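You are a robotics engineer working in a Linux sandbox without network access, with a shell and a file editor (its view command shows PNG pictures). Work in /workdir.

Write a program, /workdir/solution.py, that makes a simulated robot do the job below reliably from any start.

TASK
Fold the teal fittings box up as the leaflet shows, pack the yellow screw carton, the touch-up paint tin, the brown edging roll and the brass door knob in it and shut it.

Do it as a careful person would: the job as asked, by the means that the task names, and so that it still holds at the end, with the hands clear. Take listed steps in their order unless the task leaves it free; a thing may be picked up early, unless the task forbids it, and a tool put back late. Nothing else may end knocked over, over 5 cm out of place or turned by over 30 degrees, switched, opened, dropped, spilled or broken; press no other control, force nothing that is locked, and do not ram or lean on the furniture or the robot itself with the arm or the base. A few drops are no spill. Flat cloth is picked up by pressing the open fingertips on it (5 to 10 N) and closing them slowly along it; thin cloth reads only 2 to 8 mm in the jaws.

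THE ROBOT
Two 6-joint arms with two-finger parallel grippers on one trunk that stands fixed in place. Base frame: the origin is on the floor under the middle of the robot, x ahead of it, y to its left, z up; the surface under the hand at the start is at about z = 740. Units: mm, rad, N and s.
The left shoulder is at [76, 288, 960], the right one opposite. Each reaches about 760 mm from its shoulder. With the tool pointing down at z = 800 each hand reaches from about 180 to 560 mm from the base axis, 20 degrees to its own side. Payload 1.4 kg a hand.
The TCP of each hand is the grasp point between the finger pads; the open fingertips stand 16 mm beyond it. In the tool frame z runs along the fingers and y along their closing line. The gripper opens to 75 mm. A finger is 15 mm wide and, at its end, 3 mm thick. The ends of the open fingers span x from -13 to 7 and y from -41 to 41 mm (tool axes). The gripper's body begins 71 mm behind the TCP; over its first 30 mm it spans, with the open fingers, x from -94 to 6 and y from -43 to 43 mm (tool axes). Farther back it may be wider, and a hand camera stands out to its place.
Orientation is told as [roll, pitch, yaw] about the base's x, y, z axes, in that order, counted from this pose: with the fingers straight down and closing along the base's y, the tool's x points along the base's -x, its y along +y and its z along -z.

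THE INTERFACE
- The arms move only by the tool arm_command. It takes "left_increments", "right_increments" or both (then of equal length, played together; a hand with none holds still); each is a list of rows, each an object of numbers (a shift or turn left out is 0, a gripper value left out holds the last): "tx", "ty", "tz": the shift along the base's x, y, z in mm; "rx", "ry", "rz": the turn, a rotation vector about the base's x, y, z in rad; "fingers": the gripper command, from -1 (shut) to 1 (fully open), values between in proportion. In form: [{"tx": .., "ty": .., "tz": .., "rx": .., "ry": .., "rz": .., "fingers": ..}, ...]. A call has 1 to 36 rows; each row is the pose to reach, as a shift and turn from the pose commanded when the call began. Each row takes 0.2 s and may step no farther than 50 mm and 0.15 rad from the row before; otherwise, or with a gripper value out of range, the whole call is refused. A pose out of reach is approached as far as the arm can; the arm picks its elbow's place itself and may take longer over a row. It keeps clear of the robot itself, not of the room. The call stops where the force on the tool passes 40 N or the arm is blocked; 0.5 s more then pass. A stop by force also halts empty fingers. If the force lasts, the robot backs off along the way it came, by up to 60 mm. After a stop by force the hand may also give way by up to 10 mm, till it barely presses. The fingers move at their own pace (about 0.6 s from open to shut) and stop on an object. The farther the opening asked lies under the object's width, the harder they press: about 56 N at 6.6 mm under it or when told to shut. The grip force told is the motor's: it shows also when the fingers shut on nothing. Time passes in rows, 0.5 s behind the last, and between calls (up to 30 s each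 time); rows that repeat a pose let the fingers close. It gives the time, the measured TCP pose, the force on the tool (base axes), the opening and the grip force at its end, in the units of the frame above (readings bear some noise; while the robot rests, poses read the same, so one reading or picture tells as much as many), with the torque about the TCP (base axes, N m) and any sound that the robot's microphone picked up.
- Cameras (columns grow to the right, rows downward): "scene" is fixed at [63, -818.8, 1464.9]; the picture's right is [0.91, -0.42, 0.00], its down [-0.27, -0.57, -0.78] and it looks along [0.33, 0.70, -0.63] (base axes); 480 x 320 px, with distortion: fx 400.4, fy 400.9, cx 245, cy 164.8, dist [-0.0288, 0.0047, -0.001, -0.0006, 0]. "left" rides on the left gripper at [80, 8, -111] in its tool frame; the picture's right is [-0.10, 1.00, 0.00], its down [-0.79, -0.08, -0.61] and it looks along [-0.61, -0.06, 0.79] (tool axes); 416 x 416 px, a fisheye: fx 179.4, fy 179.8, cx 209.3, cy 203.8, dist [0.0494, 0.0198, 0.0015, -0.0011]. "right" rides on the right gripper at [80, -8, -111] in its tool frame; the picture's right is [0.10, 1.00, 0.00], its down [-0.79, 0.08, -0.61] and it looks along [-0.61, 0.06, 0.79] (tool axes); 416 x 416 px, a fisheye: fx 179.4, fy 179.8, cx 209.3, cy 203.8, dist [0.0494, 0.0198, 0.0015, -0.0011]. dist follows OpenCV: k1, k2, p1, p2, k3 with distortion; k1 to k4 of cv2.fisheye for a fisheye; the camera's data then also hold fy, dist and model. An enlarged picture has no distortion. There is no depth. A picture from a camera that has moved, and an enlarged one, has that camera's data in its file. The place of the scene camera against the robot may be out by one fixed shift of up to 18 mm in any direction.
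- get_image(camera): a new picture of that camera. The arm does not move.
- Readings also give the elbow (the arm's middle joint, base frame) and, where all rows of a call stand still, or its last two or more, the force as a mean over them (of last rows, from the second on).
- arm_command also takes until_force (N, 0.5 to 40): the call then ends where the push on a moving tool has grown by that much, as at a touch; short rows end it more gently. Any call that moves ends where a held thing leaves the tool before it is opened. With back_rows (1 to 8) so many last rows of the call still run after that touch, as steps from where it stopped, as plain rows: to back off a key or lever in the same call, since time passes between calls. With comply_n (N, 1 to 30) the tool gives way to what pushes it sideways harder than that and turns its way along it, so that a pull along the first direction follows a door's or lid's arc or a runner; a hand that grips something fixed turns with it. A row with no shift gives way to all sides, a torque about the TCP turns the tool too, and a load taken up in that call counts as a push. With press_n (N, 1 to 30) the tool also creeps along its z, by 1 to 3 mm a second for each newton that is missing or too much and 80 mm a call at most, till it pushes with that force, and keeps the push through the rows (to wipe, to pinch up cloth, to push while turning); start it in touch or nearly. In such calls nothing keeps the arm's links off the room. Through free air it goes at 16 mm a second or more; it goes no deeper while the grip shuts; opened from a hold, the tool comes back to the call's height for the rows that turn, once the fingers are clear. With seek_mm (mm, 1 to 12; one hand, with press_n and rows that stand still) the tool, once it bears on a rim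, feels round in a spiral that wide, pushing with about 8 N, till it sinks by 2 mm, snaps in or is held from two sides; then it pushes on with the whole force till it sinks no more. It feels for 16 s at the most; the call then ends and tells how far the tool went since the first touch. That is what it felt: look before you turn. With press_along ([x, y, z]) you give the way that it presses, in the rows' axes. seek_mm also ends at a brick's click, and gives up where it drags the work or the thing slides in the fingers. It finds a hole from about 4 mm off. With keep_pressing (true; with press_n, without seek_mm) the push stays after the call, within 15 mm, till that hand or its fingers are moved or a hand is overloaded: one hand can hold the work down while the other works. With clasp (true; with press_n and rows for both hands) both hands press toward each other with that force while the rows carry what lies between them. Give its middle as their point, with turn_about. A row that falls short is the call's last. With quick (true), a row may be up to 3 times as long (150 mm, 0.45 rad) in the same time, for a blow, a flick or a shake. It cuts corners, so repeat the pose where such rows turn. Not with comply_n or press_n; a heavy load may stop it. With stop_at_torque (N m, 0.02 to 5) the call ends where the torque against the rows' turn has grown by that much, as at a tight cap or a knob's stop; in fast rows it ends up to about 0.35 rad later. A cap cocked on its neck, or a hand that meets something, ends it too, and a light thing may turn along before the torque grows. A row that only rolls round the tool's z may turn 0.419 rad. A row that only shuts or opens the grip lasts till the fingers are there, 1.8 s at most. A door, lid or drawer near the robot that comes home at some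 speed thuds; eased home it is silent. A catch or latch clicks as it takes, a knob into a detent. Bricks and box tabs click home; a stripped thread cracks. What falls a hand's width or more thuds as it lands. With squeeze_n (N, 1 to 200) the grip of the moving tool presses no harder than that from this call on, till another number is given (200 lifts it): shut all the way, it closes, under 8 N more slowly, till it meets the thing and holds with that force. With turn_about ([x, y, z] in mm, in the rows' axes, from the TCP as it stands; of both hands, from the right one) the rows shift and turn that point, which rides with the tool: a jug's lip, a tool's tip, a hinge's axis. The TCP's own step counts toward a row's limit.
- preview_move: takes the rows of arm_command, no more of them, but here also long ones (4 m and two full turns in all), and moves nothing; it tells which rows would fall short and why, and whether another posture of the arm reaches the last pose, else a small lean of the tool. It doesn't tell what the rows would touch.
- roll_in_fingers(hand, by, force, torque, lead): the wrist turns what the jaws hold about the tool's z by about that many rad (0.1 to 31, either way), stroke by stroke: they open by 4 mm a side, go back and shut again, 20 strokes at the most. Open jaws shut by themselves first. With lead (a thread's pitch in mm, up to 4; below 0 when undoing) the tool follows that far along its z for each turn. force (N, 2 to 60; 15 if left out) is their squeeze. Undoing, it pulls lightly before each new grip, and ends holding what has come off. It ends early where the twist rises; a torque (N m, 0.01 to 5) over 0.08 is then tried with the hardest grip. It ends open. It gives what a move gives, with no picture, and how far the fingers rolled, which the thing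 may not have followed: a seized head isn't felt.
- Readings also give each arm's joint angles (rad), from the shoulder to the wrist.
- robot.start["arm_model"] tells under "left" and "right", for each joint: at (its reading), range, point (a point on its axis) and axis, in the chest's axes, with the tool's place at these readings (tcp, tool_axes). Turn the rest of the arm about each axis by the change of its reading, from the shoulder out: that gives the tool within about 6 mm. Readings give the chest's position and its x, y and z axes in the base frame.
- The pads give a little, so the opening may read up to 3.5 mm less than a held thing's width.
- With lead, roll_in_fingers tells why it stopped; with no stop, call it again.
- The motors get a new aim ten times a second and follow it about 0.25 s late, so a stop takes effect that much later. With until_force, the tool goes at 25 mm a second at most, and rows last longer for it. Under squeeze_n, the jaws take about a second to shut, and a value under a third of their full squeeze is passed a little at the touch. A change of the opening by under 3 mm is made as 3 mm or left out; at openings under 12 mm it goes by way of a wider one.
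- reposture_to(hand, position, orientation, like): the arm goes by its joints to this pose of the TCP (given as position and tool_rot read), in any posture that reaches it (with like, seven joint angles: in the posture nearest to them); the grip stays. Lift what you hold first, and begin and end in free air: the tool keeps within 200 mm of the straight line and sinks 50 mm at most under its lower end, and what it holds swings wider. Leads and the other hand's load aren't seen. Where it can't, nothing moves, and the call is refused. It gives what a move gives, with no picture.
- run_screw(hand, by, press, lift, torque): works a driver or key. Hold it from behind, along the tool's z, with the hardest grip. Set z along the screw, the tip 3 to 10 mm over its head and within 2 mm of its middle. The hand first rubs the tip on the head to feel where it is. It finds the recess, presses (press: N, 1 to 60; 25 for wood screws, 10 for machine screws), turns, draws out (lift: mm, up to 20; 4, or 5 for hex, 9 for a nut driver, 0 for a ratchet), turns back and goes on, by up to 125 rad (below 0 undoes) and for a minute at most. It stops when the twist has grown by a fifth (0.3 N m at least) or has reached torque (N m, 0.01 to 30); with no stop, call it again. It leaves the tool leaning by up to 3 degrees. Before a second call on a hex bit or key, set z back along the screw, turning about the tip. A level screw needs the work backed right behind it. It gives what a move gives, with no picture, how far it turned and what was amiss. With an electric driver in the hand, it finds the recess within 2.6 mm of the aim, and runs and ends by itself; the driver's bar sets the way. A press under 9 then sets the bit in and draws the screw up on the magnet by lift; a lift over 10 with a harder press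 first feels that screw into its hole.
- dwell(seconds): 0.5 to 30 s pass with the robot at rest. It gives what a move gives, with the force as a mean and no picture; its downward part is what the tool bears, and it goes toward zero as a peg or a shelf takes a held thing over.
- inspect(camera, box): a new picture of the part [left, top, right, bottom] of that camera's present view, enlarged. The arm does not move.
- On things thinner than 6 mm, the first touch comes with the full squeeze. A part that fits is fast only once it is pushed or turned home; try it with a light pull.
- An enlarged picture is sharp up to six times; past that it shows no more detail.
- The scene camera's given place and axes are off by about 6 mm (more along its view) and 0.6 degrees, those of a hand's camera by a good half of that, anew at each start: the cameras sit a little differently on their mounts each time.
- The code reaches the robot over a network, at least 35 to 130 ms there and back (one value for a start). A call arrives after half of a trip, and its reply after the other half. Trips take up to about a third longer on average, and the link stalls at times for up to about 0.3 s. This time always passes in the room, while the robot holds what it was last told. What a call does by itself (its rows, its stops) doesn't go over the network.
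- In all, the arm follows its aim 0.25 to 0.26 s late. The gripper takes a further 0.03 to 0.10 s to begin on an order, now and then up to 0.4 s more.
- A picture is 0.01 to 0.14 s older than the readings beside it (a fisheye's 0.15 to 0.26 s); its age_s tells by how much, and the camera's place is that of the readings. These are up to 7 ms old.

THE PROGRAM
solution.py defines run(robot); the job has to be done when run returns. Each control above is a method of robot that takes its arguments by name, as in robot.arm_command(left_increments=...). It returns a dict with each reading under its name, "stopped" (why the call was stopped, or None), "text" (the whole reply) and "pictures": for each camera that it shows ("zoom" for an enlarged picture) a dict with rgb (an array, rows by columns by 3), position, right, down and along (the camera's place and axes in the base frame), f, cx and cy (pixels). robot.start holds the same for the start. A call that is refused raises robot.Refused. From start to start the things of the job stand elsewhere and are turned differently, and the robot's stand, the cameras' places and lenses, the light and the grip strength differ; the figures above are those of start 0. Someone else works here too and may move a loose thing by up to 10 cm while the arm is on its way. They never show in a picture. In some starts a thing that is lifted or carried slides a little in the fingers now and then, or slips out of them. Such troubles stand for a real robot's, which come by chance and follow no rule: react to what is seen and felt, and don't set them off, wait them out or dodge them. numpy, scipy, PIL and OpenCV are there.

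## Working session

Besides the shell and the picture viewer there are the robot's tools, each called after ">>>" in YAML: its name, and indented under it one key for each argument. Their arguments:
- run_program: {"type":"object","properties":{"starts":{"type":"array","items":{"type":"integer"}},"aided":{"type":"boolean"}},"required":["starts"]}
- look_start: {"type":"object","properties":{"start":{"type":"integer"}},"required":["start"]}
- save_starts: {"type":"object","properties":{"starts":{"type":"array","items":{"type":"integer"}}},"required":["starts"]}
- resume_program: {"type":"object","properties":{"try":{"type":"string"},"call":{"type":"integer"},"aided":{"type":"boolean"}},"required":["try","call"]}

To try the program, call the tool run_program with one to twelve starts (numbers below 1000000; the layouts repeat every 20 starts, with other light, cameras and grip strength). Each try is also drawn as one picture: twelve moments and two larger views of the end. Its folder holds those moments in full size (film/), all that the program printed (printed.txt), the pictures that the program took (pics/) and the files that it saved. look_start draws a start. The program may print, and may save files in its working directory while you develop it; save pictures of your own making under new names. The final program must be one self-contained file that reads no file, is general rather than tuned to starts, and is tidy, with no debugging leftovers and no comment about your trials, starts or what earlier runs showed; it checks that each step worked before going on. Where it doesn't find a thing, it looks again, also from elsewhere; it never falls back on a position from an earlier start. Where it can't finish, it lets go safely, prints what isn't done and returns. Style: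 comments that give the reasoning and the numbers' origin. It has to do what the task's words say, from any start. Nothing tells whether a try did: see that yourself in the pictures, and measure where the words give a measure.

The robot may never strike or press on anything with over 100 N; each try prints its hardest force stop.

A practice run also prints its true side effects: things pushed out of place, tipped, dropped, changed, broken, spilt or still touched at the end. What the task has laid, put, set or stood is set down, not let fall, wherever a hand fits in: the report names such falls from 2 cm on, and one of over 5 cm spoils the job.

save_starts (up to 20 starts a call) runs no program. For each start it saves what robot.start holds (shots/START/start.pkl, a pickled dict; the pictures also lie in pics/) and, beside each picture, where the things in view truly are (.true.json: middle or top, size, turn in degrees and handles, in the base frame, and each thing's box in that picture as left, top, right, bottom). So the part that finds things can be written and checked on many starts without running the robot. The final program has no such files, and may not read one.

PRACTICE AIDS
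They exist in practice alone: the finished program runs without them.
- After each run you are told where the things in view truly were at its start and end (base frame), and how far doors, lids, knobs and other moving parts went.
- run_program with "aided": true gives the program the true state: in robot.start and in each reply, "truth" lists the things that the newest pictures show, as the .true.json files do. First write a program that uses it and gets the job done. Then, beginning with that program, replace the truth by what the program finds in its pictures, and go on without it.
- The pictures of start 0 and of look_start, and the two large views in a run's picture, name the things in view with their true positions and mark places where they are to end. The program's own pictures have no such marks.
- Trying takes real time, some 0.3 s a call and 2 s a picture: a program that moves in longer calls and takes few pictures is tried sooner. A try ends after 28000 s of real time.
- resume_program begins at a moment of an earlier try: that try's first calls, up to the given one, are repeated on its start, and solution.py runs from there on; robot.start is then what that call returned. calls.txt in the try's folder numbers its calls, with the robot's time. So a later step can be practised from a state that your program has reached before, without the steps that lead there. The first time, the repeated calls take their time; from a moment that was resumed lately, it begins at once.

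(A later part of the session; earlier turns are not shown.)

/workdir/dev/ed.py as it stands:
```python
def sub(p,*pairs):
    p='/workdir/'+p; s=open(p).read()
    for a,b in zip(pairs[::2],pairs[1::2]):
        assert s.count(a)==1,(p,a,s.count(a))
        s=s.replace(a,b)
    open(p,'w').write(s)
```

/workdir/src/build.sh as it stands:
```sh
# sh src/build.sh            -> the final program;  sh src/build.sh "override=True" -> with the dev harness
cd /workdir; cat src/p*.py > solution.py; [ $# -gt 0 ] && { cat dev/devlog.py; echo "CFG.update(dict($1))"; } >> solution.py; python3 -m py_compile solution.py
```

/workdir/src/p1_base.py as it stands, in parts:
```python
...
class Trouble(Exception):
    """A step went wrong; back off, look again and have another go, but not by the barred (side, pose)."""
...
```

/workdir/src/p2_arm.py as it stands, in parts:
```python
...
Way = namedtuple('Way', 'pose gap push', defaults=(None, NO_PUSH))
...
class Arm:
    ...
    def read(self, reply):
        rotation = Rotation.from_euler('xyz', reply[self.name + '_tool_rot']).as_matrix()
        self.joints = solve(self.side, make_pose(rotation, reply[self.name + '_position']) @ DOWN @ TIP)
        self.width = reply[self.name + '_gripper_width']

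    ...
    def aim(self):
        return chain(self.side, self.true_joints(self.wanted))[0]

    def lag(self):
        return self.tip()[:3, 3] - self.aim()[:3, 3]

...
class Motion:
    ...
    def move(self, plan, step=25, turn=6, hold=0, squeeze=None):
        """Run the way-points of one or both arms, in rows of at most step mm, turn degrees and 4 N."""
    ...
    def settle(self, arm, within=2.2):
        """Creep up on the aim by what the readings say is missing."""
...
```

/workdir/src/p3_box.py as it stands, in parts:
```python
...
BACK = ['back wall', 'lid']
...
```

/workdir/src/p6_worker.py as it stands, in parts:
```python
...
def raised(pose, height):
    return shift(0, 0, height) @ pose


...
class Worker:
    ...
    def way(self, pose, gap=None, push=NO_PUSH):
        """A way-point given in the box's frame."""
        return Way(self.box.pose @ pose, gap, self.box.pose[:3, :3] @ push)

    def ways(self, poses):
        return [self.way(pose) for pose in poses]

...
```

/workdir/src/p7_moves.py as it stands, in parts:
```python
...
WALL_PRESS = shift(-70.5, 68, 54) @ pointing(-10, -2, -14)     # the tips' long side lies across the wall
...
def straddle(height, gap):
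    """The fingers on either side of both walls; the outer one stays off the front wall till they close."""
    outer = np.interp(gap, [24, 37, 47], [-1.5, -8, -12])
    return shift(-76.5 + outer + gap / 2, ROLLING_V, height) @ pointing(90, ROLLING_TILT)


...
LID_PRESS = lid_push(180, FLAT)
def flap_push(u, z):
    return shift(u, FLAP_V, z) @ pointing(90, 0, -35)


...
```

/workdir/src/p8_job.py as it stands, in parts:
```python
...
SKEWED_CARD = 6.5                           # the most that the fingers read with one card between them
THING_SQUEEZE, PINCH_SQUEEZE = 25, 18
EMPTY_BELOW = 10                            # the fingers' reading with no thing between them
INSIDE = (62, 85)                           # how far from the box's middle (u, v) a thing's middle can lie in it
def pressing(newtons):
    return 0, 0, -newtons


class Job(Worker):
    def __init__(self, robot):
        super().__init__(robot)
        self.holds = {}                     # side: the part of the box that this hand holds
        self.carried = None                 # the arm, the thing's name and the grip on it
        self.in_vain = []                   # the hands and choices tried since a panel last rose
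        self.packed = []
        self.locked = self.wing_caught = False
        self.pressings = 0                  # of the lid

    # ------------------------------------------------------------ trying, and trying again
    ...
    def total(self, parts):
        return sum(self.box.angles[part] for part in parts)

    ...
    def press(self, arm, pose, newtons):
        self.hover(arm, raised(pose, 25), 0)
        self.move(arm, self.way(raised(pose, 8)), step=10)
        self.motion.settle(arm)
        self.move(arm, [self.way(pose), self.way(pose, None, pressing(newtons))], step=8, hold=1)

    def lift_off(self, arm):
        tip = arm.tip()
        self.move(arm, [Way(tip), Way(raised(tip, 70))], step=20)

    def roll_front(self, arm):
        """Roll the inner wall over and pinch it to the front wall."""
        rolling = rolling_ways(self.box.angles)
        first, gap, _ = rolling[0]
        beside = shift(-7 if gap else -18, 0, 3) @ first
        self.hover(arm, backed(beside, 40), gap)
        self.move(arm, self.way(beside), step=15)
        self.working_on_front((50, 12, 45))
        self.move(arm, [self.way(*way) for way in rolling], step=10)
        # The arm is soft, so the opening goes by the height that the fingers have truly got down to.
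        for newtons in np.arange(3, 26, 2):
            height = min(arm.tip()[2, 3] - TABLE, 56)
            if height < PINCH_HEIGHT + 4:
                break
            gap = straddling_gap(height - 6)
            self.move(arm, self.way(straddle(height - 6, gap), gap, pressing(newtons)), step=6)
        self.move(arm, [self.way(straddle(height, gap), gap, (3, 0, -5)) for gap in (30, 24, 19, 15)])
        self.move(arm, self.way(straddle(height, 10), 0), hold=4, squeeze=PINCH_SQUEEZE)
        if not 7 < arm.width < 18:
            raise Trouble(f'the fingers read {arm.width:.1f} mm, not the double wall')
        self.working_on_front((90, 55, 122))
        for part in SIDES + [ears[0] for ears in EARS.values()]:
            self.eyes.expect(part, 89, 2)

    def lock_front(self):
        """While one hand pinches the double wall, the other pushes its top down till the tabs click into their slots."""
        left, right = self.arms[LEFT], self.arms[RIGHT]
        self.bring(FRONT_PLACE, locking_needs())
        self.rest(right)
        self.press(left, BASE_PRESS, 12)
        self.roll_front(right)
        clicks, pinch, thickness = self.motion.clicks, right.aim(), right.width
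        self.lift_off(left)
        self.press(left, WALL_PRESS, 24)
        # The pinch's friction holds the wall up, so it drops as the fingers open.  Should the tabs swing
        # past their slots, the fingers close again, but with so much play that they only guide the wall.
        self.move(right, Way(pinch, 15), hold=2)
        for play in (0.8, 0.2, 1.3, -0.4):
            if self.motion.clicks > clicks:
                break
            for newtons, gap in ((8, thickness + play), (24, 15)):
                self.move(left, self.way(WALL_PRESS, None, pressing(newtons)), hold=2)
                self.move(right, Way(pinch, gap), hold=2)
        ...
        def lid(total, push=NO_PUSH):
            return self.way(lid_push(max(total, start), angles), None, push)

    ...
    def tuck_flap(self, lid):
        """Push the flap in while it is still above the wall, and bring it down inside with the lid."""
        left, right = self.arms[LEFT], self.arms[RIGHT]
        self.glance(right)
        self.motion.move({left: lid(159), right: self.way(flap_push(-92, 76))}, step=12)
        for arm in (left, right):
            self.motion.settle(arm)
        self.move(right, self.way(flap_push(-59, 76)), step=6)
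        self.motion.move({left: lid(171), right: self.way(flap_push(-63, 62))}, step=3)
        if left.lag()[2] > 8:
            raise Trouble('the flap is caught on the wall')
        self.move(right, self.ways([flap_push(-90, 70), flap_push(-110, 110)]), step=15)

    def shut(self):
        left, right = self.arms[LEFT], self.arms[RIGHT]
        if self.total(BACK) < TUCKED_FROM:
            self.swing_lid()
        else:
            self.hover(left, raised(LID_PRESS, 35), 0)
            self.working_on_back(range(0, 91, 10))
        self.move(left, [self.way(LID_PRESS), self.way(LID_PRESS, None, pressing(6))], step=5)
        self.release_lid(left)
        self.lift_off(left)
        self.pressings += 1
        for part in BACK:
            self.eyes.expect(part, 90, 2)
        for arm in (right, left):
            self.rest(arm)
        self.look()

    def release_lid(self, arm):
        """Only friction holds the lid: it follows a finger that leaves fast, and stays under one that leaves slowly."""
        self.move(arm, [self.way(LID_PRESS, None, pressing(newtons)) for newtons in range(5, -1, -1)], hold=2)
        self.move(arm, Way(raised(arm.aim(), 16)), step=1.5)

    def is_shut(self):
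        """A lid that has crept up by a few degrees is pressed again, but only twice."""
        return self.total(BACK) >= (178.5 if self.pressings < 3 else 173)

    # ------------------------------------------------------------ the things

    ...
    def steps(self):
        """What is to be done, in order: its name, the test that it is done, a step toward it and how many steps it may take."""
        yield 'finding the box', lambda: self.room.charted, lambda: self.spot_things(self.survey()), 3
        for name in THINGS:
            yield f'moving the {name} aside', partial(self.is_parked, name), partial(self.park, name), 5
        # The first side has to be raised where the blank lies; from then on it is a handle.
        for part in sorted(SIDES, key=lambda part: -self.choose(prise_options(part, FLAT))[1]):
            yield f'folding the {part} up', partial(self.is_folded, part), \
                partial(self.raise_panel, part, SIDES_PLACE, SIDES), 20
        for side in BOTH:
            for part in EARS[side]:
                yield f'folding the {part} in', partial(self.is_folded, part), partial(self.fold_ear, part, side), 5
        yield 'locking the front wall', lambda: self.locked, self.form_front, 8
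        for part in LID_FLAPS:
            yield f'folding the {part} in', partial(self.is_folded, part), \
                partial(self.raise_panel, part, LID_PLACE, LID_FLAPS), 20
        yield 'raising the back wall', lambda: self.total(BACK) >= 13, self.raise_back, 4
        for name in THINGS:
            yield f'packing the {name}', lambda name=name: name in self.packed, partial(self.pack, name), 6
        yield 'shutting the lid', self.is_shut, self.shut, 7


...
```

```bash
cd /workdir; awk '$1>=664 && $1<=682' runs/070*/full.txt | cut -c1-150; grep -h "tuck" runs/059*/full.txt | cut -c1-150; ls runs/070_start12/film runs/070_start12/pics | head -20; cat dev/tv.py | head -20
```

```text
664 travel<travel<hover l 130,40,55 lag -4,3,-2 F -2,2,0 w0.0 
665 see glance<hover<swing_lid NO 67,20 at 387,-7,48 by 2,-1,0 err 4,-3,1
667 see glance<hover<swing_lid OK 229,27 at 385,-7,47 by -0,-1,-0 err 2,-3,0
668 swing_lid<shut<stepped l 1,40,96 lag 5,2,-2 F 2,-3,-0 w0.0 bw90.3 lid57.2
669 swing_lid<shut<stepped r -110,-50,85 lag 1,-0,2 F 1,1,-2 w0.0 bw90.2 lid57.3
670 see glance<tuck_flap<swing_lid OK 73,0 at 383,-9,48 by -2,-1,1 err 3,-3,-1
671 tuck_flap<swing_lid<shut l -6,40,83 lag 6,1,-1 F 2,-4,2 w0.0 bw90.5 lid67.3
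671 tuck_flap<swing_lid<shut r -92,-50,76 lag -1,0,-2 F -3,1,1 w0.0 bw90.5 lid67.3
672 settle<tuck_flap<swing_lid l -6,40,83 lag 1,0,-2 F 0,-2,0 w0.0 bw90.5 lid69.3
673 settle<tuck_flap<swing_lid l -6,40,83 lag 0,0,-1 F 1,1,-2 w0.0 bw90.5 lid69.1
674 settle<tuck_flap<swing_lid r -92,-50,76 lag -1,0,0 F 1,1,-4 w0.0 bw90.5 lid69.0
675 tuck_flap<swing_lid<shut r -59,-50,76 lag -6,-0,-6 F -7,-0,1 w0.0 lid69.0
676 tuck_flap<swing_lid<shut l -12,40,65 lag 0,-0,-0 F 1,-2,3 w0.0 lid80.7
676 tuck_flap<swing_lid<shut r -63,-50,62 lag -4,-1,-5 F -1,2,2 w0.0 lid80.7
677 tuck_flap<swing_lid<shut r -111,-50,109 lag 2,0,1 F 3,1,-2 w0.0 bw90.4 lid80.8
678 shut<stepped l -14,40,51 lag 0,0,-3 F 3,0,8 w0.0 bw90.5 lid92.1
679 release_lid<shut<stepped l -14,40,51 lag 0,-0,-2 F 3,1,4 w0.0 bw90.5 lid92.1
680 release_lid<shut<stepped l -14,40,67 lag -0,1,-2 F 1,1,-3 w0.0 bw90.5 lid92.1
681 lift_off<shut<stepped l -14,41,135 lag -3,1,-2 F 2,4,-3 w0.0 bw90.5 lid92.1
682 travel<travel<rest r -363,-227,120 lag -0,0,-0 F -0,1,-0 w74.9 bw90.5 lid92.1
631 see glance<tuck_flap<shut OK 159,3 at 380,-15,47 by -3,-5,2 err 6,15,2
632 tuck_flap<shut<stepped l -6,40,83 lag 7,-2,0 F 3,-0,2 w0.0 lid68.4
632 tuck_flap<shut<stepped r -92,-50,76 lag -3,0,-5 F -4,3,2 w0.0 lid68.4
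633 settle<tuck_flap<shut l -7,40,83 lag 0,-0,-1 F 2,4,0 w0.0 lid69.6
634 settle<tuck_flap<shut r -92,-52,76 lag 1,1,2 F -1,0,-4 w0.0 lid69.5
635 settle<tuck_flap<shut r -91,-50,77 lag 1,-1,1 F -0,1,2 w0.0 lid69.5
636 tuck_flap<shut<stepped r -59,-50,76 lag -7,-1,-5 F -6,0,1 w0.0 lid69.6
637 tuck_flap<shut<stepped l -12,40,65 lag 0,-0,3 F 2,-1,4 w0.0 lid80.3
637 tuck_flap<shut<stepped r -63,-50,62 lag -7,0,-5 F 1,0,1 w0.0 lid80.3
638 tuck_flap<shut<stepped r -110,-50,110 lag 2,-1,4 F 1,1,-3 w0.0 bw90.5 lid80.5
runs/070_start12/film:
00_0s.png
01_42s.png
02_99s.png
03_142s.png
04_205s.png
05_326s.png
06_462s.png
07_707s.png
08_841s.png
09_984s.png
10_1212s.png
11_1388s.png

runs/070_start12/pics:
000_left.json
000_left.png
000_right.json
000_right.png
000_scene.json
"""replay logged tracks: python3 dev/tv.py RUN n n ... -> pics/sheet.png (red belied, green borne out, grey neither)"""
import sys,glob
exec(open('/workdir/dev/rep.py').read())
def load(run): return pickle.load(open(glob.glob(f'/workdir/runs/{run}_*/tracks.pkl')[0],'rb'))
def replay(rec,P,slack=None):
    arms={s:Arm(s) for s in(1,-1)}; E=Eyes(arms); E.state=rec['state'].copy(); E.covariance=rec['cov'].copy(); E.publish()
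    if abs(rec['truth']['inner wall']-90)<12 and rec['truth']['wall top']>80: E.rigid.update(LOCKED)
    E.rigid-={p for p in LID_FLAPS if abs(E.box.angles[p])>2}
    V=[]
    for n in rec['views']:
        p,g,a,_=P[n]; arm=None
        if a: arm=Arm(a[0]); arm.joints,arm.sense=a[1],a[2]
        V.append(View(p,g,arm))
    got={}
    ag=E.agrees
    def spy(views):
        got['box']=E.box; got['tally']=sum(v.outline_tally(E.box) for v in views); got['state']=E.state.copy(); return ag(views)
    E.agrees=spy
    got['ok']=E.track(V,rec['slack'] if slack is None else slack,Loose(*rec['loose']) if rec['loose'] else NONE_LOOSE)
    for v in V: v.correct(got['state'])
```

```bash
cd /workdir; python3 - <<'E'
exec(open('dev/ed.py').read())
sub('src/p8_job.py','''        self.move(arm, self.way(straddle(height, 10), 0), hold=4, squeeze=PINCH_SQUEEZE)
        if not 7 < arm.width < 18:
            raise''','''        self.move(arm, self.way(straddle(height, 10), 0), hold=4, squeeze=PINCH_SQUEEZE)
        # If the tabs meet the base too soon, the inner wall has to rise, which it can only while the pads are off it.
        for _ in range(4):
            if arm.width < DOUBLE_WALL + 2:
                break
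            self.move(arm, self.way(straddle(height, arm.width), arm.width + 5), hold=1)
            self.move(arm, self.way(straddle(height + 2, 10), 0), hold=6, squeeze=2 * PINCH_SQUEEZE)
        if not DOUBLE_WALL - 2 < arm.width < DOUBLE_WALL + 9:
            raise''',
'''THING_SQUEEZE, PINCH_SQUEEZE = 25, 18
''','''DOUBLE_WALL = 9                             # what they read with two walls and an ear between them
THING_SQUEEZE, PINCH_SQUEEZE = 25, 18
''',
'''        clicks, pinch, thickness = self.motion.clicks, right.aim(), right.width
        self.lift_off(left)
        self.press(left, WALL_PRESS, 24)
''','''        clicks, pinch = self.motion.clicks, right.aim()
        self.lift_off(left)
        self.press(left, WALL_PRESS, 24)
        thickness = min(right.width, DOUBLE_WALL)
''',
'''        self.motion.move({left: lid(159), right: self.way(flap_push(-92, 76))}, step=12)
        for arm in (left, right):
            self.motion.settle(arm)
        self.move(right, self.way(flap_push(-59, 76)), step=6)
        self.motion.move({left: lid(171), right: self.way(flap_push(-63, 62))}, step=3)
        if left.lag()[2] > 8:
            raise Trouble('the flap is caught on the wall')
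        self.move(right, self.ways([flap_push(-90, 70), flap_push(-110, 110)]), step=15)
''','''        # Too hard a push would slide the box, so it gets deeper only if the flap has landed on the wall.
        for u in (-56, -51, -46):
            self.motion.move({left: lid(159), right: self.way(flap_push(-92, 76))}, step=12)
            for arm in (left, right):
                self.motion.settle(arm)
            self.move(right, self.way(flap_push(u, 76)), step=6)
            self.motion.move({left: lid(171), right: self.way(flap_push(u - 4, 62))}, step=3)
            if left.lag()[2] < 6:
                return self.move(right, self.ways([flap_push(-90, 70), flap_push(-110, 110)]), step=15)
        raise Trouble('the flap is caught on the wall')
''',
'''        self.release_lid(left)
        self.lift_off(left)
        self.pressings += 1
''','''        # Only friction holds the lid: it follows a finger that leaves fast, and stays under one that leaves slowly.
        self.move(left, [self.way(LID_PRESS, None, pressing(newtons)) for newtons in range(5, -1, -1)], hold=2)
        self.move(left, Way(raised(left.aim(), 16)), step=1.5)
        self.lift_off(left)
''',
'''
    def release_lid(self, arm):
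        """Only friction holds the lid: it follows a finger that leaves fast, and stays under one that leaves slowly."""
        self.move(arm, [self.way(LID_PRESS, None, pressing(newtons)) for newtons in range(5, -1, -1)], hold=2)
        self.move(arm, Way(raised(arm.aim(), 16)), step=1.5)

    def is_shut(self):
        """A lid that has crept up by a few degrees is pressed again, but only twice."""
        return self.total(BACK) >= (178.5 if self.pressings < 3 else 173)
''','',
'self.is_shut, self.shut, 7','lambda: self.total(BACK) >= 176, self.shut, 6',
'''        self.pressings = 0                  # of the lid
''','')
E
sed -i 's/a.fw=13/a.fw=9/' dev/dry2.py
sh src/build.sh "override=False,troubles=8,verbose=True,stop='folding'"
```

```text
(no output)
```

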